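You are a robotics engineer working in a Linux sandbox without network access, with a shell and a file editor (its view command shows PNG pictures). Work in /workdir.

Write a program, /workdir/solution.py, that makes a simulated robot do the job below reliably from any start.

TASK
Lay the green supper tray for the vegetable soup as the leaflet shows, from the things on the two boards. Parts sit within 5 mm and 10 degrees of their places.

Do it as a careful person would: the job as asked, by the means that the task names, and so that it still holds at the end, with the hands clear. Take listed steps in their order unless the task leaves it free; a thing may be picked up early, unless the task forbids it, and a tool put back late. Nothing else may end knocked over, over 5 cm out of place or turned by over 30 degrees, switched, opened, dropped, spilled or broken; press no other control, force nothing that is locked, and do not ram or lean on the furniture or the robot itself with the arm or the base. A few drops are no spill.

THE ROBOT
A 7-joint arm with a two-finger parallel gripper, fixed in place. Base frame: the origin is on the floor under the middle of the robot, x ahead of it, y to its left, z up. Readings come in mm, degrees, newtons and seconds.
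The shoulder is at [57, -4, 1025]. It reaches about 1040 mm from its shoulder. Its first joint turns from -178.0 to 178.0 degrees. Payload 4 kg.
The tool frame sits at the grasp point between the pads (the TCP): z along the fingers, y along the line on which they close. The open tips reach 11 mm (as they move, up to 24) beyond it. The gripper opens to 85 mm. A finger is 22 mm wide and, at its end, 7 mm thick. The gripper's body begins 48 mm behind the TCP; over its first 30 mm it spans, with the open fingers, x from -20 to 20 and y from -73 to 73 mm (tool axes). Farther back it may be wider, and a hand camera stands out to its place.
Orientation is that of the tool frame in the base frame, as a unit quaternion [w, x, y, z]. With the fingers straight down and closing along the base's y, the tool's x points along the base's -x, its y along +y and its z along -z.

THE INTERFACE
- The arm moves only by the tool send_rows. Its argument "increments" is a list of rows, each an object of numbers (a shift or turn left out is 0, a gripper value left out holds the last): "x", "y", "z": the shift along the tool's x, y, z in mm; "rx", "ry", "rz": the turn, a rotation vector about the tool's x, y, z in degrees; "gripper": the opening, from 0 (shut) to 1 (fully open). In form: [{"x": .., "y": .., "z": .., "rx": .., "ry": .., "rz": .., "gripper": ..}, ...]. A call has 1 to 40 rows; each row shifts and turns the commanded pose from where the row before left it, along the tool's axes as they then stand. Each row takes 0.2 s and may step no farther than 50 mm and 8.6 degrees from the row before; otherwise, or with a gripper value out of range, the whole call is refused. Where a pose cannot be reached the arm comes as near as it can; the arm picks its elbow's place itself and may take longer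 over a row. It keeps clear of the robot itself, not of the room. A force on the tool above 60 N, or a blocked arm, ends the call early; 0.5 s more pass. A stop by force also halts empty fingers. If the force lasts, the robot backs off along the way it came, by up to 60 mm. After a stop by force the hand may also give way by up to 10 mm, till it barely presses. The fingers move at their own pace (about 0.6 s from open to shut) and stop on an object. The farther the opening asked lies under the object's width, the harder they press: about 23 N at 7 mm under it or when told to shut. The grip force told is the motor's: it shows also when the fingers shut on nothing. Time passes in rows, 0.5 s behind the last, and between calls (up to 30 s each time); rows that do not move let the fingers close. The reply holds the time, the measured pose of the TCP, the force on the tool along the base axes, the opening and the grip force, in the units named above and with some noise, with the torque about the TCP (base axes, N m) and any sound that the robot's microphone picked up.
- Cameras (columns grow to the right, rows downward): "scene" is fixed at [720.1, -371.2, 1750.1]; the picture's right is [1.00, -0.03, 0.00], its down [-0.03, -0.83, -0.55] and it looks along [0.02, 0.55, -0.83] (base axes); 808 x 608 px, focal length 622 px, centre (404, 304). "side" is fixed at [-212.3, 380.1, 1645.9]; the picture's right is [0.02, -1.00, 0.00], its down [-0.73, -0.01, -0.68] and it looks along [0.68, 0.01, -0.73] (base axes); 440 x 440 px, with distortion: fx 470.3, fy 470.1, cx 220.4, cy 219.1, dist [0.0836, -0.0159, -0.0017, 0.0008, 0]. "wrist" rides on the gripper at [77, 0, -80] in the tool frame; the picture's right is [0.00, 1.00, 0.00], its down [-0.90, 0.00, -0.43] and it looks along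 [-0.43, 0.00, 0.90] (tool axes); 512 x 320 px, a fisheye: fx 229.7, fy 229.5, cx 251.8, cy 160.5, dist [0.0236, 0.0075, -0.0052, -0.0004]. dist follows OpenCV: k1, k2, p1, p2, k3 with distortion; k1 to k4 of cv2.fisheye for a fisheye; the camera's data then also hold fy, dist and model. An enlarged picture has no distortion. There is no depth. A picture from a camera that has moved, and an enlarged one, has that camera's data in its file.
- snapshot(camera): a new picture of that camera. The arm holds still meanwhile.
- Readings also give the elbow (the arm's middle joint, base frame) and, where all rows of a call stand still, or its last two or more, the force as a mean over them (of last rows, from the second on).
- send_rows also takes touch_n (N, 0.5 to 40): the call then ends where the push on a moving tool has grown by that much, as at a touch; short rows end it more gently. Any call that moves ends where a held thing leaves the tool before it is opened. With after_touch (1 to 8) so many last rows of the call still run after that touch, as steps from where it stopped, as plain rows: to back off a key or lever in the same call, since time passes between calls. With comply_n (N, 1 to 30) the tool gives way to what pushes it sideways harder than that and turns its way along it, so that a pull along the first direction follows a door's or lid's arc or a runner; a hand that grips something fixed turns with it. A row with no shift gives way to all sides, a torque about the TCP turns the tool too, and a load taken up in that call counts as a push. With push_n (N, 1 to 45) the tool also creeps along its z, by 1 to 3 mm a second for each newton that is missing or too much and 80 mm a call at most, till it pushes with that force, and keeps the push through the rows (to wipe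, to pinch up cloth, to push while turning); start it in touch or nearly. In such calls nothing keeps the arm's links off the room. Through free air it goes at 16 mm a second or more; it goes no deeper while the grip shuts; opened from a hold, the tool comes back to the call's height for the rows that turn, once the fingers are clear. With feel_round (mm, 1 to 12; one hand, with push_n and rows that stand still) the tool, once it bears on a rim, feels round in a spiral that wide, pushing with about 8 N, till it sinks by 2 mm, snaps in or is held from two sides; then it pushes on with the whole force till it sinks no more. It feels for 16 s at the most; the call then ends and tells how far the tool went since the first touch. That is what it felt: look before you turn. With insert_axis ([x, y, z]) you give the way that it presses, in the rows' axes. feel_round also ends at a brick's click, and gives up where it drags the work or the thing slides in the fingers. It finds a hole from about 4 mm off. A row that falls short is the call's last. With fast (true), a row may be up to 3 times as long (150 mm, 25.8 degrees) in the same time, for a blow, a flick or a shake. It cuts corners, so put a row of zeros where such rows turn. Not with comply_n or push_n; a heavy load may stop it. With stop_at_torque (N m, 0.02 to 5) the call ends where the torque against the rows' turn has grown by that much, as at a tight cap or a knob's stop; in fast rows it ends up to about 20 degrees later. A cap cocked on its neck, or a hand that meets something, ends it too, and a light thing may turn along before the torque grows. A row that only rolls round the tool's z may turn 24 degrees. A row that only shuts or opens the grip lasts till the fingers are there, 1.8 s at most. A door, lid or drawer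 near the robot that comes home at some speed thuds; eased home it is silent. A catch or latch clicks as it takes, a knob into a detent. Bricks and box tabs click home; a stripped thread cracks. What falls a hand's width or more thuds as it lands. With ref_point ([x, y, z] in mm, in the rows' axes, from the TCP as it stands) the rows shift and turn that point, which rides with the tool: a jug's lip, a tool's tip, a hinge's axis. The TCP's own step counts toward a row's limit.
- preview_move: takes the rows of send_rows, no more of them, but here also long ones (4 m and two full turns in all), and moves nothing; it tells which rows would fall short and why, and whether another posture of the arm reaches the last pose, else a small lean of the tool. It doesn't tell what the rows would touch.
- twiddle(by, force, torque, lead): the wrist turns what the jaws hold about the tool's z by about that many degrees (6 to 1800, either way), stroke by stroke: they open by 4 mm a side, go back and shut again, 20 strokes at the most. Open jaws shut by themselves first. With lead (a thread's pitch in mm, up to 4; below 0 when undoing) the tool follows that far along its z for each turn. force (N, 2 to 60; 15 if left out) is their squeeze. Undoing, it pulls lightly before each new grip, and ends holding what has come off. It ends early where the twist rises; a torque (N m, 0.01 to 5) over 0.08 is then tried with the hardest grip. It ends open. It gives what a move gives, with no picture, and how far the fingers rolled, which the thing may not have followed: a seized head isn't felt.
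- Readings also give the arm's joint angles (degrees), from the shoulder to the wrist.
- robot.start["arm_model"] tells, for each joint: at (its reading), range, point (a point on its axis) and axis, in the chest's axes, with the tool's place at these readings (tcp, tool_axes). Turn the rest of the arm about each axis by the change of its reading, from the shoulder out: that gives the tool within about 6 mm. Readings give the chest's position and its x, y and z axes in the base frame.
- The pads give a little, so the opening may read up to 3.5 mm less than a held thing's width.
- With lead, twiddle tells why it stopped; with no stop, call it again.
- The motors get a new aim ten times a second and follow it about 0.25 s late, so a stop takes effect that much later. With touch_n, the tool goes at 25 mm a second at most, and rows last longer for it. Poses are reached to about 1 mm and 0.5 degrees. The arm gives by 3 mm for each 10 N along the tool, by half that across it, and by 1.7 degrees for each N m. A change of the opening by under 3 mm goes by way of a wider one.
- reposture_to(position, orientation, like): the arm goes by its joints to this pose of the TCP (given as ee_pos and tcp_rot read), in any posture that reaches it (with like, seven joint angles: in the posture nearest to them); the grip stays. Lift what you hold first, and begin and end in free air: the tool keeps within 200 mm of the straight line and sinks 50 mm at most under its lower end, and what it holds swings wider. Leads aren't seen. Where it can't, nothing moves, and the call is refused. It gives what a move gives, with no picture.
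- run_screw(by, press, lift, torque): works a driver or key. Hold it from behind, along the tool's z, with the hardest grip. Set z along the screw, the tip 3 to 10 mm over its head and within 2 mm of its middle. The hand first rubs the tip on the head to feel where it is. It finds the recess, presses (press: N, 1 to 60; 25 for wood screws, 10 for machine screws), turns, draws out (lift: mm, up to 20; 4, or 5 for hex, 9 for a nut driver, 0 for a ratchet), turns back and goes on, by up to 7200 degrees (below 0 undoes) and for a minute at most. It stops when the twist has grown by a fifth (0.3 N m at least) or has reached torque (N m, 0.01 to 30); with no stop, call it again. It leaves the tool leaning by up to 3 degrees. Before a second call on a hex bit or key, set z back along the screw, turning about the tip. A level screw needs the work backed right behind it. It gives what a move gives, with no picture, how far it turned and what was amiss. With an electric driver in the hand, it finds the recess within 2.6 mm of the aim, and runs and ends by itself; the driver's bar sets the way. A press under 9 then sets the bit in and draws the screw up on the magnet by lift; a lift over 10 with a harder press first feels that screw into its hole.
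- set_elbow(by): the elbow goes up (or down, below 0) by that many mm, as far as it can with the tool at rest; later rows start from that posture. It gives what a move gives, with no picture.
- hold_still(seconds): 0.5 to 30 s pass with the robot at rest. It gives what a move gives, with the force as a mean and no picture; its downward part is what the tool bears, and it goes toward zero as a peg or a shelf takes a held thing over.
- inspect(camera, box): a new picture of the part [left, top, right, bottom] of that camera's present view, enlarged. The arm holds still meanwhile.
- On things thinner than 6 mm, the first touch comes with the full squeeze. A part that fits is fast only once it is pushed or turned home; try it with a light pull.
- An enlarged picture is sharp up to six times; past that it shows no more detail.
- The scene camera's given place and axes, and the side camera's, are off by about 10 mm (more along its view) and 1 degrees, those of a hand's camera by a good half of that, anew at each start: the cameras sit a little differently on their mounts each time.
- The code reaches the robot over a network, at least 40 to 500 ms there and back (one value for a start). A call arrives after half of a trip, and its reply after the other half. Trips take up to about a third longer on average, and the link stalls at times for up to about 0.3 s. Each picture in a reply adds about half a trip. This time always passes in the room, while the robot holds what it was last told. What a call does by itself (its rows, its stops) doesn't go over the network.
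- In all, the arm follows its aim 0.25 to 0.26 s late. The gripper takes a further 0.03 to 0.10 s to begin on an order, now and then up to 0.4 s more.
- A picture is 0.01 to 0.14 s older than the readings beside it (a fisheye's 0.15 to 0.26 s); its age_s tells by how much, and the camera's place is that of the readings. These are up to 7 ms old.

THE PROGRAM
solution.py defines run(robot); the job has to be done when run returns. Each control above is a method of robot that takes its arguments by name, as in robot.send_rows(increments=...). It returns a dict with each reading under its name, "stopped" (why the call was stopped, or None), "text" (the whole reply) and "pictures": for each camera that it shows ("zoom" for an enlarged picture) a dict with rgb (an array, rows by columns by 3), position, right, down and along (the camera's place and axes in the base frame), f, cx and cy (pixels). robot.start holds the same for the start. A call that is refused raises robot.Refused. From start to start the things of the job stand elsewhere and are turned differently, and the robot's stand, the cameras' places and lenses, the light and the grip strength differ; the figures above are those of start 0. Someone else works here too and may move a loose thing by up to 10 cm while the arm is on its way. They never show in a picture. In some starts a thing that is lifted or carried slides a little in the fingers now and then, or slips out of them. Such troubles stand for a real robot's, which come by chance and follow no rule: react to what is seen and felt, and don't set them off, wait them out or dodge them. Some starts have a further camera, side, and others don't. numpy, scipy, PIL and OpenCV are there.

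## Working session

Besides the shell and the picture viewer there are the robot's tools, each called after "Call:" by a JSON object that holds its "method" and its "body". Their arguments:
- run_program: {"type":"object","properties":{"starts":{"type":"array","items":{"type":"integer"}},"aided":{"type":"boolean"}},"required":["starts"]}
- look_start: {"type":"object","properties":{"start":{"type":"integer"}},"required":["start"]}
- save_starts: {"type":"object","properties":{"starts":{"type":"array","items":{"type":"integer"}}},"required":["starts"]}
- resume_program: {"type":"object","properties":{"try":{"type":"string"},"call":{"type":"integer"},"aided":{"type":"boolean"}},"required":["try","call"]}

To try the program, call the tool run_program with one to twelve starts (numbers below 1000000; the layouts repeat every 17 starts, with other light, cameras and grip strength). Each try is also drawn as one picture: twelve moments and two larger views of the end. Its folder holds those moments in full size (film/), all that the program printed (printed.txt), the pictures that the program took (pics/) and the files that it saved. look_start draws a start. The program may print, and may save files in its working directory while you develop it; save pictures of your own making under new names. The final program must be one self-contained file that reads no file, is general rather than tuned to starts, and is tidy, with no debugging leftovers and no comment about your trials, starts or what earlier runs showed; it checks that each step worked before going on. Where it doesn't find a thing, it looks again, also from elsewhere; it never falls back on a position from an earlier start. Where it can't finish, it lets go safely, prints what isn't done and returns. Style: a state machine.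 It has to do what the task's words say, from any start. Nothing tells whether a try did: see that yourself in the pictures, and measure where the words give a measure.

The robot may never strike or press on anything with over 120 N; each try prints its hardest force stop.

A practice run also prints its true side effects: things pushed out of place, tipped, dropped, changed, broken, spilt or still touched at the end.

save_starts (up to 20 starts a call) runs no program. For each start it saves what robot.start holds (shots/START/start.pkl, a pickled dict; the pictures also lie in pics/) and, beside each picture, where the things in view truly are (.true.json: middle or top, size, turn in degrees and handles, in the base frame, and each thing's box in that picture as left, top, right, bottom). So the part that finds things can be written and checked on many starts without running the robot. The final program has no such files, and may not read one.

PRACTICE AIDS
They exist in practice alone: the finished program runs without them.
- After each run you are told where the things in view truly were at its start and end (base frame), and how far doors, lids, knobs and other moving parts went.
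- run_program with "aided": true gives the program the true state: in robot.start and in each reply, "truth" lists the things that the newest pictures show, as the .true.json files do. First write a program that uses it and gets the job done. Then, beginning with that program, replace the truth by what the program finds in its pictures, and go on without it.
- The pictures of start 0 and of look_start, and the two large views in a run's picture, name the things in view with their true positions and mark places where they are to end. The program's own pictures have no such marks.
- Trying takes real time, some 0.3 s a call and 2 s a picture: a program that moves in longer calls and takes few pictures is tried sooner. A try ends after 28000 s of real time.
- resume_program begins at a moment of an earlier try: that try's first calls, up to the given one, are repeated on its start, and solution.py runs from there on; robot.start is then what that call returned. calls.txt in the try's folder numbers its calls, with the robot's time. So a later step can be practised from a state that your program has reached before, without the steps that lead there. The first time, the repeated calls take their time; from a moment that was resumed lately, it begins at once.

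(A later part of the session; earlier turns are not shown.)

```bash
                for jy, jz in joints for a in np.arange(8) * np.pi / 4]

    finger = [box((-11, 11), (y, y + 7), (z - 37.5, z)),
              box((-7.5, 7.5), (y + 7, y + 13.5), (z - 40, z - 6.5)),
              link(13.5, (y + 7.5, z - 44), (y + 26, z - 50), crank),
              link(13.5, (y + 7.5, z - 44), (13, -78)),
              link(19.5, (0.7 * y + 9, 0.7 * z - 54), (13, -78)),
              link(8, (31, -84), crank)]
    body = [box((-12, 12), (-16, 16), (-50,)) + box((-15, 15), (-42, 42), (-84, -103)),
            revolve([(38, -103), (38, -150), (46, -152), (46, -260)], 12),
            box((-55, -32), (-16, 16), (-121, -84)),
            box((37, 77), (-50, 50), (-169, -139)),
            apply(shift(81, 0, -101) @ turn(y=-25), box((-48, 14), (-14, 14), (-14, 14)))]
    parts = [np.array(part) * [1, side, 1] for part in finger for side in (-1, 1)] + body
    return Shape('hand', [Solid(part) for part in parts], 180)

EOF
cat > src/c_arm.py <<'EOF'

# ---------------------------------------------------------------- the arm

SHOULDER = np.array([60.0, 0.0, 1025.0])
UPPER_ARM, FOREARM, WRIST_TO_TCP = 420.8, 314.4, 309.5
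ROW_TIME, MAX_ROWS = 0.2, 40


def hand_angles(tool):
    """The hand's heading, counted on from the arm's own bearing, and its lean as a rotation vector."""
    lean = swing(-UP, tool[:3, 2])
    arm = bearing(apply(tool, (0, 0, -WRIST_TO_TCP)) - SHOULDER)
    return arm + wrap(yaw(lean.T @ tool) - arm), rotation_vector(lean), arm


def between(a, b, shares):
    """Poses on the straight way from a to b; the hand never turns through the wrist's end stop."""
    (heading_a, lean_a, _), (heading_b, lean_b, _) = hand_angles(a), hand_angles(b)
    return [shift(*(a[:3, 3] * (1 - s) + b[:3, 3] * s)) @ turn(*(lean_a * (1 - s) + lean_b * s))
            @ downward(heading_a * (1 - s) + heading_b * s) for s in shares]


def reach_margin(tool):
    """How far a pose is from the arm's limits, in mm or degrees; below 0 it is out of reach."""
    wrist = apply(tool, (0, 0, -WRIST_TO_TCP)) - SHOULDER
    span = np.linalg.norm(wrist)
    if not 300 < span < 722:
        return min(span - 300, 722 - span)
    drop = np.degrees(np.arccos((FOREARM ** 2 + span ** 2 - UPPER_ARM ** 2) / (2 * FOREARM * span)))
    forearm = apply(turn(*(unit(np.cross(UP, wrist)) * drop)), wrist)
    heading, _, arm = hand_angles(tool)
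    return min(722 - span, 2 * (110 - angle_between(forearm, tool[:3, 2])), 150 - abs(heading - arm))


def rows_through(start, poses):
    rows = []
    for pose in poses:
        step = inverse(start) @ pose
        values = np.round([*step[:3, 3], *rotation_vector(step)], 4).tolist()
        rows.append(dict(zip(('x', 'y', 'z', 'rx', 'ry', 'rz'), values)))
        start = pose
    return rows


class Arm:
    """Moves the tool to poses in the base frame and keeps the newest readings."""

    def __init__(self, robot):
        self.robot = robot
        self.read(robot.start)
        self.aim = self.tool.copy()

    def read(self, reply):
        w, x, y, z = reply['tcp_rot']
        self.tool = shift(*reply['ee_pos'])
        self.tool[:3, :3] = Rotation.from_quat([x, y, z, w]).as_matrix()
        self.gap = reply['finger_gap']
        self.squeeze = reply['grasp_force']
        self.force = np.array(reply['contact_force'])
        self.joints = reply['joint angles']
        self.stopped = reply['stopped']

    def send(self, poses, openings=None, **options):
        """One row to each pose. Tells whether all rows ran."""
        for first in range(0, len(poses), MAX_ROWS):
            part = poses[first:first + MAX_ROWS]
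            rows = rows_through(self.aim, part)
            for row, opening in zip(rows, [] if openings is None else openings[first:]):
                row['gripper'] = float(np.clip(opening / FULL_OPENING, 0, 1))
            self.read(self.robot.send_rows(increments=rows, **options))
            self.aim = part[-1]
            if self.stopped or distance(self.aim, self.tool) > 12:
                self.aim = self.tool.copy()
                return False
        return True

    def eased(self, start, goal, speed):
        """Row poses from start to goal that begin and end gently."""
        coarse = between(start, goal, np.linspace(0, 1, 9))
        angle = sum(np.linalg.norm(rotation_vector(inverse(a) @ b)) for a, b in zip(coarse, coarse[1:]))
        count = int(np.ceil(1.6 * max(distance(start, goal) / speed, angle / 36) / ROW_TIME)) + 1
        return between(start, goal, (1 - np.cos(np.pi * np.arange(1, count + 1) / count)) / 2)

    def move(self, *goals, speed=220.0):
        """Through the goals in free air, and to rest."""
        poses = [self.aim]
        for goal in goals:
            poses += self.eased(poses[-1], goal, speed)
        return self.send(poses[1:] + [poses[-1]] * 2)

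    def settle(self, goal, within=0.5):
        """Takes out what a move has left between the measured pose and the goal."""
        for _ in range(3):
            if distance(self.tool, goal) < within and np.linalg.norm(rotation_vector(inverse(goal) @ self.tool)) < 0.5:
                break
            self.aim = self.tool.copy()
            if not self.move(goal):
                return False
        self.aim = goal
        return True

    def feel(self, goal, step, force):
        """Straight to the goal in short rows. Tells whether it got there untouched."""
        count = max(1, int(np.ceil(distance(self.aim, goal) / step)))
        return self.send(between(self.aim, goal, np.arange(1, count + 1) / count), touch_n=force)

    def open_to(self, opening):
        return self.send([self.aim], [opening])

    def can_follow(self, goals):
        poses = [self.aim]
        for goal in goals:
            count = 1 + int(abs(hand_angles(goal)[0] - hand_angles(poses[-1])[0]) // 45)
            poses += between(poses[-1], goal, np.arange(1, count + 1) / count)
        reply = self.robot.preview_move(increments=rows_through(self.aim, poses[1:MAX_ROWS + 1]))
        return reply

    def reposture(self, goal):
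        """Goes to a pose by the joints, with the elbow up and the wrist unwound."""
        heading, _, arm = hand_angles(goal)
        x, y, z, w = Rotation.from_matrix(goal[:3, :3]).as_quat().tolist()
        self.read(self.robot.reposture_to(position=goal[:3, 3].tolist(), orientation=[w, x, y, z],
                                          like=[arm, 25, 0, 85, 0, 55, heading - arm]))
        self.aim = self.tool.copy()

EOF
cat > src/d_plan.py <<'EOF'

# ---------------------------------------------------------------- the room

@dataclass(eq=False)
class Thing:
    name: str
    shape: Shape
    pose: np.ndarray

    @property
    def middle(self):
        return apply(self.pose, self.shape.middle)

    @property
    def lean(self):
        return angle_between(self.pose[:3, 2], UP)


def outside_rounded(points, length, width, radius):
    """How far points lie outside a rectangle with round corners."""
    q = np.abs(points[..., :2]) - [length / 2 - radius, width / 2 - radius]
    return np.linalg.norm(np.maximum(q, 0), axis=-1) + np.minimum(q.max(-1), 0) - radius


class World:
    """What is known of the table: its height, the tray, the boards and the parts."""

    def __init__(self, table):
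        self.table = table
        self.tray = None
        self.boards = []
        self.parts = {}

    def floor(self, points):
        """The height of the table, board or tray under each point."""
        points = np.asarray(points, float)
        height = np.zeros(points.shape[:-1])
        for board in self.boards:
            height[outside_rounded(apply(inverse(board.pose), points), 280, 215, 12) < 0] = BOARD_TOP
        if self.tray:
            rim = outside_rounded(apply(inverse(self.tray.pose), points), 320, 215, 25)
            height = np.maximum(height, np.interp(rim, *TRAY_WALL))
        return self.table + height

    def place_of(self, name):
        """Where the leaflet wants a part, given where its base now stands."""
        base, pose = LEAFLET[name]
        return (self.tray if base == 'tray' else self.parts[base]).pose @ pose


class Relief:
    """A height map of the parts, grown by several margins, for keeping the hand clear of them."""
    CELL, MARGINS = 2.0, (0, 2, 4, 8, 14)
    WORK_MARGIN, CLUTTER_HEIGHT = 45.0, 110.0

    def __init__(self, world, without=None):
        self.world = world
        bases = np.vstack([apply(thing.pose, thing.shape.corners) for thing in [world.tray, *world.boards]])
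        parts = np.array([thing.middle for thing in world.parts.values()])
        self.origin = np.vstack([bases, parts])[:, :2].min(0) - 300
        size = self.cells(np.vstack([bases, parts]).max(0) + 300)
        heights = np.zeros(size, np.float32)
        for thing in world.parts.values():
            if thing is not without:
                for solid in thing.shape.solids:
                    self.draw(heights, thing.pose, solid)
        # Other tableware may stand anywhere but between the robot and the tray, the boards and the parts.
        free = np.zeros(size, np.uint8)
        around = np.vstack([bases, SHOULDER + circle(300, 0), *(part + circle(60, 0) for part in parts)])
        cv2.fillConvexPoly(free, cv2.convexHull(self.cells(around)[:, ::-1].astype(np.int32)), 1)
        heights[cv2.dilate(free, self.disc(self.WORK_MARGIN)) == 0] = world.table + self.CLUTTER_HEIGHT
        self.maps = [cv2.dilate(heights, self.disc(margin)) + margin for margin in self.MARGINS]

    def disc(self, radius):
        return cv2.getStructuringElement(cv2.MORPH_ELLIPSE, (2 * int(radius / self.CELL) + 1,) * 2)

    def cells(self, points):
        return np.round((points[..., :2] - self.origin) / self.CELL).astype(int)

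    def draw(self, heights, pose, solid):
        corners = self.cells(apply(pose, solid.corners))
        (i0, j0), (i1, j1) = corners.min(0), corners.max(0) + 1
        xy = np.stack(np.mgrid[i0:i1, j0:j1], -1) * self.CELL + self.origin
        low, high = solid.span(apply(inverse(pose), np.dstack([xy, np.zeros(xy.shape[:2])])), pose[2, :3])
        heights[i0:i1, j0:j1] = np.maximum(heights[i0:i1, j0:j1], np.where(low < high, high, 0))

    def above(self, points, level):
        """The least height of the points over the map with that margin."""
        i, j = np.clip(self.cells(points), 0, np.array(self.maps[0].shape) - 1).T
        return float((points[:, 2] - self.maps[level][i, j]).min())

    def clearance(self, points):
        """The widest margin that the points keep, or how deep they lie in something as a negative."""
        points = points[points[:, 2] < self.world.table + 140]
        if not len(points):
            return self.MARGINS[-1]
        depth = min(self.above(points, 0), (points[:, 2] - self.world.floor(points)).min())
        if depth < 0:
            return depth
        return max(margin for level, margin in enumerate(self.MARGINS) if self.above(points, level) >= 0)

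    def route(self, start, goal, points, spare=8.0):
        """Up, across and down from start to goal, no higher than the points riding on the tool need."""
        shares = np.linspace(0, 1, 5 + int(distance(start, goal) / 15))
        poses = between(start, goal, shares)
        least = []
        for pose in poses:
            riding = apply(pose, points)
            room = min(self.above(riding, -1), (riding[:, 2] - self.world.floor(riding)).min() - 10)
            least.append(pose[2, 3] + spare - room)
        height = max(least)
        return [shift(z=max(0, height - pose[2, 3])) @ pose for pose in (start, goal)] + [goal]


# ---------------------------------------------------------------- grasps

@dataclass(eq=False)
class Grasp:
    tool: np.ndarray       # the tool's pose in the thing's frame
    width: float           # of the thing between the pads
    opening: float         # before gripping
    merit: float = 0.0
    slide: float = 0.0     # how far the fingers come in along their own axis; else from above


def side_grasp(contact, heading, pitch, lowest, width, opening, merit=0.0):
    """Upright pads about a contact point, with the lowest corner of the tips at a given height."""
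    tool = shift(*contact) @ downward(heading, pitch)
    tip_height = lowest + PAD_HALF_WIDTH * abs(np.sin(np.radians(pitch)))
    beyond = (contact[2] - tip_height) / np.cos(np.radians(pitch))
    return Grasp(tool @ shift(z=beyond - fingertip(width)), width, opening, merit)


def rim_grasps(rim, lean, depth, offset, opening, merit=0.0, slide=0.0):
    """Pinches all round a rim (radius, height), the hand leaning outwards."""
    for around in range(0, 360, 15):
        for flip in (0, 180):
            tool = (turn(z=around) @ shift(rim[0], 0, rim[1]) @ turn(y=lean) @ shift(x=-offset)
                    @ downward(90 + flip) @ shift(z=depth - fingertip(3)))
            yield Grasp(tool, 3.0, opening, merit, slide)


def grasps_of(shape):
    """The ways to hold a kind of thing that stands as it should."""
    pitches, both, around = range(-30, 31, 5), (0, 180), range(0, 360, 15)
    if shape.kind == 'block':
        return [side_grasp((0, 0, 19), h, p, 9.5, 54, 70, -abs(p - 10) / 10) for h in both for p in pitches]
    if shape.kind == 'rack':
        return [side_grasp((0, 0, 17), h, p, 6, 53, 68, -abs(p - 5) / 5) for h in both for p in pitches]
    if shape.kind == 'toast':
        return [side_grasp((0, 0, 51), h, p, 42, 11, 21, -abs(p - 10) / 10) for h in both for p in pitches]
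    if shape.kind == 'pot':
        return [side_grasp((0, 0, 40), h, p, 27, 31, 45, -abs(p) / 5) for h in around for p in (-10, 0, 10, 20)]
    if shape.kind == 'cruet':
        return [side_grasp((0, 0, 60), h, p, 48, 36, 50, -abs(p) / 5) for h in around for p in (-10, 0, 10, 20)]
    if shape.kind == 'spoon':
        return [side_grasp((x, 0, 4), h, p, 0.8, width, width + 11, -abs(p) / 15 - x / 10)
                for x, width in ((2, 17), (10, 14.5), (18, 13.5), (26, 13)) for h in both for p in range(-40, 41, 10)]
    if shape.kind == 'bowl':
        return list(rim_grasps((50.6, 53.5), 6, 17, 0, 18))
    return [grasp for lean in (50, 45, 40, 35) for grasp in
            rim_grasps((61, 18.3), lean, 13, 6, 20, (lean - 50) / 4, slide=22)]


@dataclass(eq=False)
class Plan:
    grasp: Grasp
    pick: np.ndarray       # tool poses
    place: np.ndarray
    goal: np.ndarray       # the thing's pose at its place
    score: float


def release_opening(grasp):
    return grasp.opening if grasp.width < 5 else grasp.width + 7


def rate_pose(relief, tool, grasp, opening, lift):
    """How good a tool pose is to come to and leave; None if it is out of reach."""
    backed = tool @ shift(z=-grasp.slide)
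    margin = min(reach_margin(tool), reach_margin(shift(z=lift) @ backed))
    if margin < 0:
        return None
    points = np.vstack([hand_shape(round(size)).points for size in (opening, grasp.width)])
    clear = min(relief.clearance(apply(pose, points)) for pose in ([tool, backed] if grasp.slide else [tool]))
    heading, _, arm = hand_angles(tool)
    return (4 * np.sqrt(clear) if clear >= 0 else 4 * clear - 4) + min(margin, 30) / 10 - abs(heading - arm) / 60


def plans_for(world, thing, goal):
    """Ways to take a thing to its goal, the best first."""
    relief = Relief(world, without=thing)
    grasps = grasps_of(thing.shape)
    lift = 90.0
    picks = [(rate_pose(relief, thing.pose @ g.tool, g, g.opening, lift), g) for g in grasps]
    picks = sorted((pair for pair in picks if pair[0] is not None), key=lambda pair: -pair[0] - pair[1].merit)
    plans = []
    for rating, grasp in picks[:12]:
        for spin in np.arange(0, 360, thing.shape.symmetry or 15):
            turned = goal @ turn(z=spin)
            there = rate_pose(relief, turned @ grasp.tool, grasp, release_opening(grasp), lift)
            if there is not None:
                score = rating + there + grasp.merit - abs(wrap(spin)) / 90
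                plans.append(Plan(grasp, thing.pose @ grasp.tool, turned @ grasp.tool, turned, score))
    return sorted(plans, key=lambda plan: -plan.score)

EOF
cat > dev/aided_job.py <<'EOF'
import pickle
NAMES={'cruet block':'cruet block','salt pot':'salt pot','pepper pot':'pepper pot','olive oil cruet':'olive oil cruet','almond oil cruet':'almond oil cruet','yellow saucer':'saucer','yellow bowl':'bowl','toast rack':'toast rack','yellow spoon':'spoon'}
def true_pose(t,shape):
    c=t['centre']; z=c[2]-(11 if shape.kind=='spoon' else t['size'][2]/2)
    return shift(c[0],c[1],z)@turn(z=t['yaw']-(90 if shape.kind=='rack' else 0))
def absorb(world,truth):
    for t in truth:
        n=NAMES.get(t['name'])
        if t['name']=='green supper tray': world.tray=Thing('tray',TRAY,true_pose(t,TRAY))
        elif n: world.parts[n]=Thing(n,SHAPES[n],true_pose(t,SHAPES[n])) if n not in world.parts else world.parts[n]; world.parts[n].pose=true_pose(t,SHAPES[n]); world.parts[n].t=t
        elif t['name']=='toast half':
            ts=[world.parts[k] for k in ('near toast','middle toast','far toast') if k in world.parts]
            if len(ts)<3: k=('near toast','middle toast','far toast')[len(ts)]; world.parts[k]=Thing(k,TOAST,true_pose(t,TOAST)); world.parts[k].t=t
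            else:
                b=min(ts,key=lambda q:np.linalg.norm(q.middle-t['centre'])); b.pose=true_pose(t,TOAST); b.t=t
def world_from(truth):
    w=World(730.); absorb(w,truth)
    s=w.parts['saucer'].pose; b=w.parts['cruet block'].pose
    w.boards=[Thing('board',BOARD,s@shift(73,-38,-9)),Thing('board',BOARD,b@shift(25,-70,-9))]
    return w
def view_pose(target,dist,heading,pitch=25):
    best=None
    for dh in (0,-30,30,-60,60,-90,90,-120,120):
      for p in (pitch,pitch+10,pitch+20):
        R=downward(heading+dh,p); T=shift(*(np.asarray(target)-apply(R@CAMERA_IN_TOOL,(0,0,dist))))@R
        if reach_margin(T)>5: return T
class Dev:
    def __init__(s,robot):
        s.robot=robot; s.arm=Arm(robot); s.log=[]; s.world=world_from(robot.start['truth'])
        read=s.arm.read
        def rd(reply):
            read(reply)
            extra=[l for l in reply['text'].split('\n') if not l.startswith(('time','ee_pos','tcp_rot','contact_f','moment','finger_gap','grasp_f','joint','elbow','chest','stopped in row'))]
            if extra or (reply['stopped'] and 'as much as was asked' not in reply['stopped']): print('   !!',reply['time'],reply['stopped'],extra)
            s.t=reply['time']
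        s.arm.read=rd
    def look(s,tag,P=None,half=100):
        if P is None: box=[76,0,436,320]
        else:
            q=apply(inverse(s.arm.tool@CAMERA_IN_TOOL),P); r=np.hypot(q[0],q[1]); c=np.array([252,160])+230*np.arctan2(r,q[2])*q[:2]/max(r,1e-6); h=230*np.arctan(half/np.linalg.norm(q))
            box=[int(v) for v in (max(0,c[0]-h),max(0,c[1]-h),min(512,c[0]+h),min(320,c[1]+h))]
        rep=s.robot.inspect(camera='wrist',box=box); pic=dict(rep['pictures']['zoom']); pic['jpg']=cv2.imencode('.jpg',pic.pop('rgb'),[1,97,cv2.IMWRITE_JPEG_SAMPLING_FACTOR,cv2.IMWRITE_JPEG_SAMPLING_FACTOR_444])[1]
        old={n:t.pose.copy() for n,t in s.world.parts.items()}; old['tray']=s.world.tray.pose
        absorb(s.world,rep['truth'])
        for n,t in list(s.world.parts.items())+[('tray',s.world.tray)]:
            if distance(old[n],t.pose)>2.5 and (n!=s.cur or tag.endswith(('view','pre'))): print('   MOVED',n,(t.pose[:3,3]-old[n][:3,3]).round(1),round(yaw(t.pose)-yaw(old[n])),'at',tag,s.t)
        s.log.append(dict(tag=tag,pic=pic,tool=s.arm.tool.copy(),gap=s.arm.gap,truth=rep['truth']))
    def st(s,tag,th=None):
        a=s.arm; x=''
        if th is not None: x=f"inhand {apply(inverse(a.tool),th.t['centre']).round(1)} yaw {wrap(th.t['yaw']-yaw(a.tool)):.0f} tilt {th.t['tilt']} c {th.t['centre']}"
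        print(f'  {tag} t={s.t} gap {a.gap} sq {a.squeeze} F {a.force} err {(a.tool[:3,3]-a.aim[:3,3]).round(1)} j {np.round(a.joints).astype(int).tolist()}',x)
    def travel(s,goal,pts,without=None,speed=220):
        way=Relief(s.world,without).route(s.arm.aim,goal,pts)
        if min(reach_margin(p) for p in way)<-8: print('   REACH',[round(reach_margin(p)) for p in way])
        return s.arm.move(*way,speed=speed)
    def step(s,name):
        a,w=s.arm,s.world; th=w.parts[name]; s.cur=name; hand=lambda:hand_shape(round(a.gap)).points
        s.travel(view_pose(th.middle,230,bearing(th.middle)),hand()); s.look(name+' view',th.middle,130)
        plan=plans_for(w,th,w.place_of(name))[0]; g=plan.grasp
        print(name,'score',round(plan.score,1),'pick',np.round(hand_angles(plan.pick)[0]),hand_angles(plan.pick)[1].round(),'place',np.round(hand_angles(plan.place)[0]),hand_angles(plan.place)[1].round())
        a.open_to(g.opening)
        def hover(pick):
            b=pick@shift(z=-g.slide); low=apply(b,hand())[:,2].min()
            return shift(z=max(10,th.pose[2,3]+th.shape.height+12-low))@b,b
        pre,b=hover(plan.pick); s.travel(pre,hand())
        for _ in range(3):
            was=th.pose.copy(); s.look(name+' pre',th.middle,th.shape.radius+25)
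            if distance(was,th.pose)<3: break
            plan=plans_for(w,th,w.place_of(name))[0]; g=plan.grasp; pre,b=hover(plan.pick); s.travel(pre,hand())
        pick=th.pose@g.tool; pre,b=hover(pick); a.settle(pre)
        ok=a.feel(b,5,4)
        if g.slide and ok: a.settle(b); ok=a.feel(pick,3,4)
        s.st('down %s'%ok,th); s.look(name+' around',th.middle,th.shape.radius+15); s.st('around',th)
        a.open_to(7.5 if th.shape.kind=='toast' else 0); s.st('shut')
        held=inverse(a.tool)@th.pose
        if g.slide:
            held=inverse(g.tool); lean=angle_between(-g.tool[:3,2],UP); piv=apply(g.tool,(0,0,fingertip(3)-6)); ax=unit(np.cross(UP,piv))
            rimp=unit(piv*[1,1,0])*61+[0,0,18.3]; mid=apply(g.tool,(0,0,fingertip(3)-13))
            held=inverse(g.tool)@shift(*mid)@turn(*(ax*-(90-SAUCER_SLOPE-lean)))@shift(*-rimp)
        a.move(shift(z=30)@a.aim,speed=80); s.look(name+' lifted',apply(a.tool@held,th.shape.middle),th.shape.radius+15); s.st('lifted',th)
        spin=inverse(w.place_of(name))@plan.goal; spin[:3,3]=0
        goal=w.place_of(name)@spin
        place=goal@inverse(held); final=place
        if g.slide:
            final=goal@g.tool; tilted=final@held; foot=-unit(piv*[1,1,0])*SAUCER_FOOT
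            place=shift(*(apply(goal,foot)-apply(tilted,foot)))@final
        depth={'pot':20.5,'cruet':20.5,'toast':25}.get(th.shape.kind,8)
        pts=np.vstack([hand(),apply(held,th.shape.points)])
        over=shift(z=depth+6)@place
        s.travel(over,pts,th,150); a.settle(over); th.pose=a.tool@held
        s.look(name+' over',apply(a.tool@held,th.shape.middle),th.shape.radius+25); s.st('over',th)
        if a.gap<g.width*.4: print('   LOST'); raise KeyError
        ok=a.feel(shift(z=3)@place,2.5,3) and a.feel(shift(z=-4)@place,1,2.5)
        print('   touch',not ok,'at',(a.tool[:3,3]-place[:3,3]).round(1))
        s.look(name+' down',apply(a.tool@held,th.shape.middle),th.shape.radius+25); s.st('down',th)
        if g.slide:
            a.open_to(12); ps=between(a.aim,final,np.linspace(0,1,9)[1:]); a.send(ps,np.linspace(12,20,8)); a.move(final@shift(z=-g.slide),speed=50)
        else: a.open_to(release_opening(g))
        s.st('open')
        th.pose=goal; low=apply(a.aim,hand())[:,2].min()
        a.move(shift(z=max(10,goal[2,3]+th.shape.height+12-low))@a.aim,speed=80)
        a.open_to(85) if 0 else None
        s.travel(view_pose(th.middle,230,hand_angles(a.aim)[0]),hand()); a.open_to(85); s.look(name+' check',th.middle,130)
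        e=inverse(w.tray.pose)@th.pose; e0=inverse(w.tray.pose)@goal
        print('   RESULT',name,(e[:3,3]-e0[:3,3]).round(1),round(wrap(yaw(e)-yaw(e0))),'tilt',th.t['tilt'])
def run(robot):
    d=Dev(robot); a=d.arm; d.cur=None; c=d.world.tray.pose[:3,3]; az=bearing(c)
    try:
        a.reposture(view_pose(c,340,az)); d.st('home'); a.move(a.aim); d.look('survey')
        print(a.can_follow([shift(z=-50)@a.aim])); print(a.can_follow([shift(z=-50)@a.aim,shift(x=600)@a.aim,shift(z=-50)@a.aim]))
        for da,dh,p in ((-30,-20,25),(0,-70,0),(0,70,10),(32,30,25)):
            a.move(view_pose(apply(turn(z=da),c)*[1+abs(da)/250,1+abs(da)/250,1],330,az+dh,p)); d.look('survey')
        for name in LEAFLET: d.step(name)
        a.move(view_pose(c,340,az)); d.look('end')
    except KeyError: 
        a.move(shift(z=60)@a.aim); d.look('lost'); print(d.log[-1]['truth'])
    finally: pickle.dump(d.log,open('log.pkl','wb'))
EOF
cat src/[a-d]_*.py dev/aided_job.py > solution.py
python3 - <<'EOF'
import time,json
t=time.time()
exec(open('/workdir/solution.py').read())
print(time.time()-t, len(hand_shape(40).points))
for st in (0,6,16):
    w=world_from(json.load(open(f'/workdir/shots/{st}/pics/000_scene.true.json'))['things'])
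    for n in LEAFLET:
        t=time.time(); th=w.parts[n]; P=plans_for(w,th,w.place_of(n)); 
        if not P: print(n,'NONE'); continue
        p=P[0]; r=Relief(w,th); g=p.grasp
        print(st,n,round(p.score,1),'pick',np.round(hand_angles(p.pick)[0]),hand_angles(p.pick)[1].round(),'place',np.round(hand_angles(p.place)[0]),hand_angles(p.place)[1].round(),'clear',round(r.clearance(apply(p.pick,hand_shape(round(g.opening)).points)),1),round(r.clearance(apply(p.place,hand_shape(round(release_opening(g))).points)),1),'reach',round(reach_margin(p.pick)),round(time.time()-t,1))
        th.pose=p.goal
EOF
```

```text
2.4759323596954346 3382
0 cruet block 9.4 pick -46.0 [-18. -17.   0.] place -41.0 [-16. -19.   0.] clear -0.4 14 reach 18 0.7
0 salt pot 28.4 pick -1.0 [0. 0. 0.] place 34.0 [-0. -0.  0.] clear 14 4 reach 108 2.4
0 pepper pot 25.8 pick -1.0 [0. 0. 0.] place 4.0 [-0. -0.  0.] clear 14 4 reach 21 2.1
0 olive oil cruet 34.7 pick 14.0 [-0. -0.  0.] place -11.0 [0. 0. 0.] clear 14 14 reach 56 2.2
0 almond oil cruet 35.0 pick -1.0 [0. 0. 0.] place -11.0 [0. 0. 0.] clear 14 14 reach 74 2.2
0 saucer 30.3 pick -20.0 [ 33. -12.   0.] place 4.0 [35.  2.  0.] clear 14 14 reach 58 2.5
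0 bowl 35.4 pick 40.0 [5. 4. 0.] place 34.0 [5. 3. 0.] clear 14 14 reach 99 1.9
0 toast rack 32.5 pick -50.0 [-8. -6.  0.] place 49.0 [ 8. -7.  0.] clear 14 14 reach 31 0.6
0 middle toast 25.8 pick -46.0 [-14. -14.   0.] place -41.0 [-13. -15.   0.] clear 4 14 reach 53 0.4
0 far toast -20.3 pick -46.0 [-18. -17.   0.] place -41.0 [-16. -19.   0.] clear 14 -8.3 reach 40 0.3
0 near toast -19.5 pick -46.0 [-14. -14.   0.] place -41.0 [-13. -15.   0.] clear 14 -8.3 reach 81 0.4
0 spoon -13.4 pick 130.0 [8. 6. 0.] place 49.0 [ 8. -7.  0.] clear 14 -6.9 reach 89 1.2
6 cruet block 13.9 pick -48.0 [-19. -17.   0.] place -41.0 [-16. -19.   0.] clear 0 14 reach 9 0.4
6 salt pot 28.4 pick -3.0 [0. 0. 0.] place 34.0 [-0. -0.  0.] clear 14 4 reach 106 2.7
6 pepper pot 22.6 pick -3.0 [ -1. -10.   0.] place 4.0 [  1. -10.   0.] clear 8 4 reach 69 2.0
6 olive oil cruet 34.7 pick 12.0 [-0. -0.  0.] place -11.0 [0. 0. 0.] clear 14 14 reach 48 2.1
6 almond oil cruet 35.0 pick -3.0 [0. 0. 0.] place -11.0 [0. 0. 0.] clear 14 14 reach 68 2.0
6 saucer 30.4 pick -15.0 [34. -9.  0.] place 4.0 [35.  2.  0.] clear 14 14 reach 60 2.5
6 bowl 35.4 pick 45.0 [4. 4. 0.] place 34.0 [5. 3. 0.] clear 14 14 reach 112 1.9
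6 toast rack 32.5 pick -45.0 [-7. -7.  0.] place 49.0 [ 8. -7.  0.] clear 14 14 reach 33 0.6
6 middle toast 25.8 pick -48.0 [-15. -13.   0.] place -41.0 [-13. -15.   0.] clear 4 14 reach 47 0.4
6 far toast -20.3 pick -48.0 [-22. -20.   0.] place -41.0 [-20. -23.   0.] clear 14 -8.2 reach 48 0.4
6 near toast -19.5 pick -48.0 [-11. -10.   0.] place -41.0 [-10. -11.   0.] clear 14 -8.5 reach 56 0.4
6 spoon -16.5 pick 135.0 [7. 7. 0.] place 49.0 [ 8. -7.  0.] clear 14 -7.6 reach 88 0.9
16 cruet block 12.2 pick -46.0 [-18. -17.   0.] place -41.0 [-16. -19.   0.] clear -0.2 14 reach 58 0.4
16 salt pot 28.4 pick -1.0 [0. 0. 0.] place 34.0 [-0. -0.  0.] clear 14 4 reach 119 2.6
16 pepper pot 28.4 pick -1.0 [0. 0. 0.] place 19.0 [-0. -0.  0.] clear 14 4 reach 59 2.3
16 olive oil cruet 34.7 pick 14.0 [-0. -0.  0.] place -11.0 [0. 0. 0.] clear 14 14 reach 94 2.0
16 almond oil cruet 35.0 pick -1.0 [0. 0. 0.] place -11.0 [0. 0. 0.] clear 14 14 reach 102 1.9
16 saucer 30.3 pick 140.0 [ 27. -22.   0.] place 79.0 [ -7. -34.   0.] clear 14 14 reach 94 2.5
16 bowl 35.4 pick 65.0 [3. 5. 0.] place 34.0 [5. 3. 0.] clear 14 14 reach 94 2.0
16 toast rack 31.7 pick -55.0 [-8. -6.  0.] place 49.0 [ 8. -7.  0.] clear 14 14 reach 23 0.6
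16 middle toast 27.0 pick -46.0 [-7. -7.  0.] place -41.0 [-7. -8.  0.] clear 4 14 reach 53 0.5
16 far toast -19.6 pick -46.0 [-14. -14.   0.] place -41.0 [-13. -15.   0.] clear 14 -8.3 reach 62 0.4
16 near toast -19.3 pick -46.0 [-11. -10.   0.] place -41.0 [-10. -11.   0.] clear 14 -8.4 reach 98 0.4
16 spoon -13.2 pick 125.0 [16. 11.  0.] place 49.0 [ 15. -13.   0.] clear 14 -6.6 reach 93 0.8
```

```bash
cd /workdir; ls -la . src dev runs | head -100
```

```text
.:
total 72
drwxr-xr-x  8 agent agent  4096 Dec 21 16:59 .
drwxr-xr-x 22 root  root   4096 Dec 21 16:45 ..
drwxr-xr-x  3 agent agent  4096 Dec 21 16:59 dev
drwxr-xr-x  2 agent agent  4096 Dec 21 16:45 pics
drwxr-xr-x 11 agent agent  4096 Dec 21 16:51 runs
drwxr-xr-x 19 agent agent  4096 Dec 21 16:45 shots
-rw-r--r--  1 agent agent 35484 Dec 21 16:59 solution.py
drwxr-xr-x  2 agent agent  4096 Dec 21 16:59 src
drwxr-xr-x  3 agent agent  4096 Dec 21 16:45 start0

dev:
total 48
drwxr-xr-x 3 agent agent 4096 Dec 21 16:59 .
drwxr-xr-x 8 agent agent 4096 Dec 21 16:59 ..
drwxr-xr-x 2 agent agent 4096 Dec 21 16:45 __pycache__
-rw-r--r-- 1 agent agent 8332 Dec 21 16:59 aided_job.py
-rw-r--r-- 1 agent agent 4086 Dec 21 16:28 cam.py
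-rw-r--r-- 1 agent agent 3385 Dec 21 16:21 lib0.py
-rw-r--r-- 1 agent agent 1564 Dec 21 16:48 meas.py
-rw-r--r-- 1 agent agent  507 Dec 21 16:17 mont.py
-rw-r--r-- 1 agent agent 1661 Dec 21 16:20 plan.py
-rw-r--r-- 1 agent agent  690 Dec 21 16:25 showlog.py

runs:
total 44
drwxr-xr-x 11 agent agent 4096 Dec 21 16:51 .
drwxr-xr-x  8 agent agent 4096 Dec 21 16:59 ..
drwxr-xr-x  3 agent agent 4096 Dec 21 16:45 001_start0
drwxr-xr-x  2 agent agent 4096 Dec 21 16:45 003_start0
drwxr-xr-x  2 agent agent 4096 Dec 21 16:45 004_start0
drwxr-xr-x  2 agent agent 4096 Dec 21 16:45 005_start16
drwxr-xr-x  2 agent agent 4096 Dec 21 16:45 005_start2
drwxr-xr-x  2 agent agent 4096 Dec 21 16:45 005_start6
drwxr-xr-x  2 agent agent 4096 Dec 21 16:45 006_start0
drwxr-xr-x  4 agent agent 4096 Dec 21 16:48 007_start0
drwxr-xr-x  4 agent agent 4096 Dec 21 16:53 008_start0

src:
total 44
drwxr-xr-x 2 agent agent 4096 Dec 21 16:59 .
drwxr-xr-x 8 agent agent 4096 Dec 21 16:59 ..
-rw-r--r-- 1 agent agent 2189 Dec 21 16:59 a_head.py
-rw-r--r-- 1 agent agent 9869 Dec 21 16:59 b_shapes.py
-rw-r--r-- 1 agent agent 5505 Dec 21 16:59 c_arm.py
-rw-r--r-- 1 agent agent 9589 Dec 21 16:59 d_plan.py
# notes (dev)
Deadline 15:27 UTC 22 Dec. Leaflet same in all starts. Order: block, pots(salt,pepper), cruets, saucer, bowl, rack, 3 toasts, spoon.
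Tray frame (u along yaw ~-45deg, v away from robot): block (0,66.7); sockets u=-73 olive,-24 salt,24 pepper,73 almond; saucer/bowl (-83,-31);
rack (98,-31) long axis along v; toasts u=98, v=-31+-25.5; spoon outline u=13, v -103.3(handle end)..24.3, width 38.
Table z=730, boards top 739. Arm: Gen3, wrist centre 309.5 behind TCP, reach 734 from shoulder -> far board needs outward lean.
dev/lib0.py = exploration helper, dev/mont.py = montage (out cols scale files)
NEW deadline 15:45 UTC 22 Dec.
Pixel convention: subtract 0.5 from cx,cy. wrist inspect -> 512x512 pinhole, same axes, off-centre cx,cy. Arm settles ~1 s after a move: add still rows before pictures.
snapshot/inspect replies hold no readings. Commanded pose persists between calls (track it); never command unreachable poses.
Mount calibration from cloth patches (dev/cam.py calibrate) residual .15mm; start0 mount = [-.85,-.65,-9.1,.11,.14,-.12]
Geometry: block 200x54x26 sockets d38.5 (u=+-73) d33.5 (+-24) depth~20.5; rack base 90x54x6, 4 fins 11.7 wide pitch 25.5, chamfer from z24 to ridge 3 wide at z31;
toast 96x11x58 (sides +-45.5, +-47.5 at z45, top arc), ribs on board 62x8x14; cruet r18 z0-70, r9 z91-102, cap r10.6 z102-116, label z31-59; pot r15.5 z0-50, r12.5 z58, top 61;
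bowl r52 z54 foot r24; saucer r61 z20; spoon lies bowl-up, handle end down on board.
```

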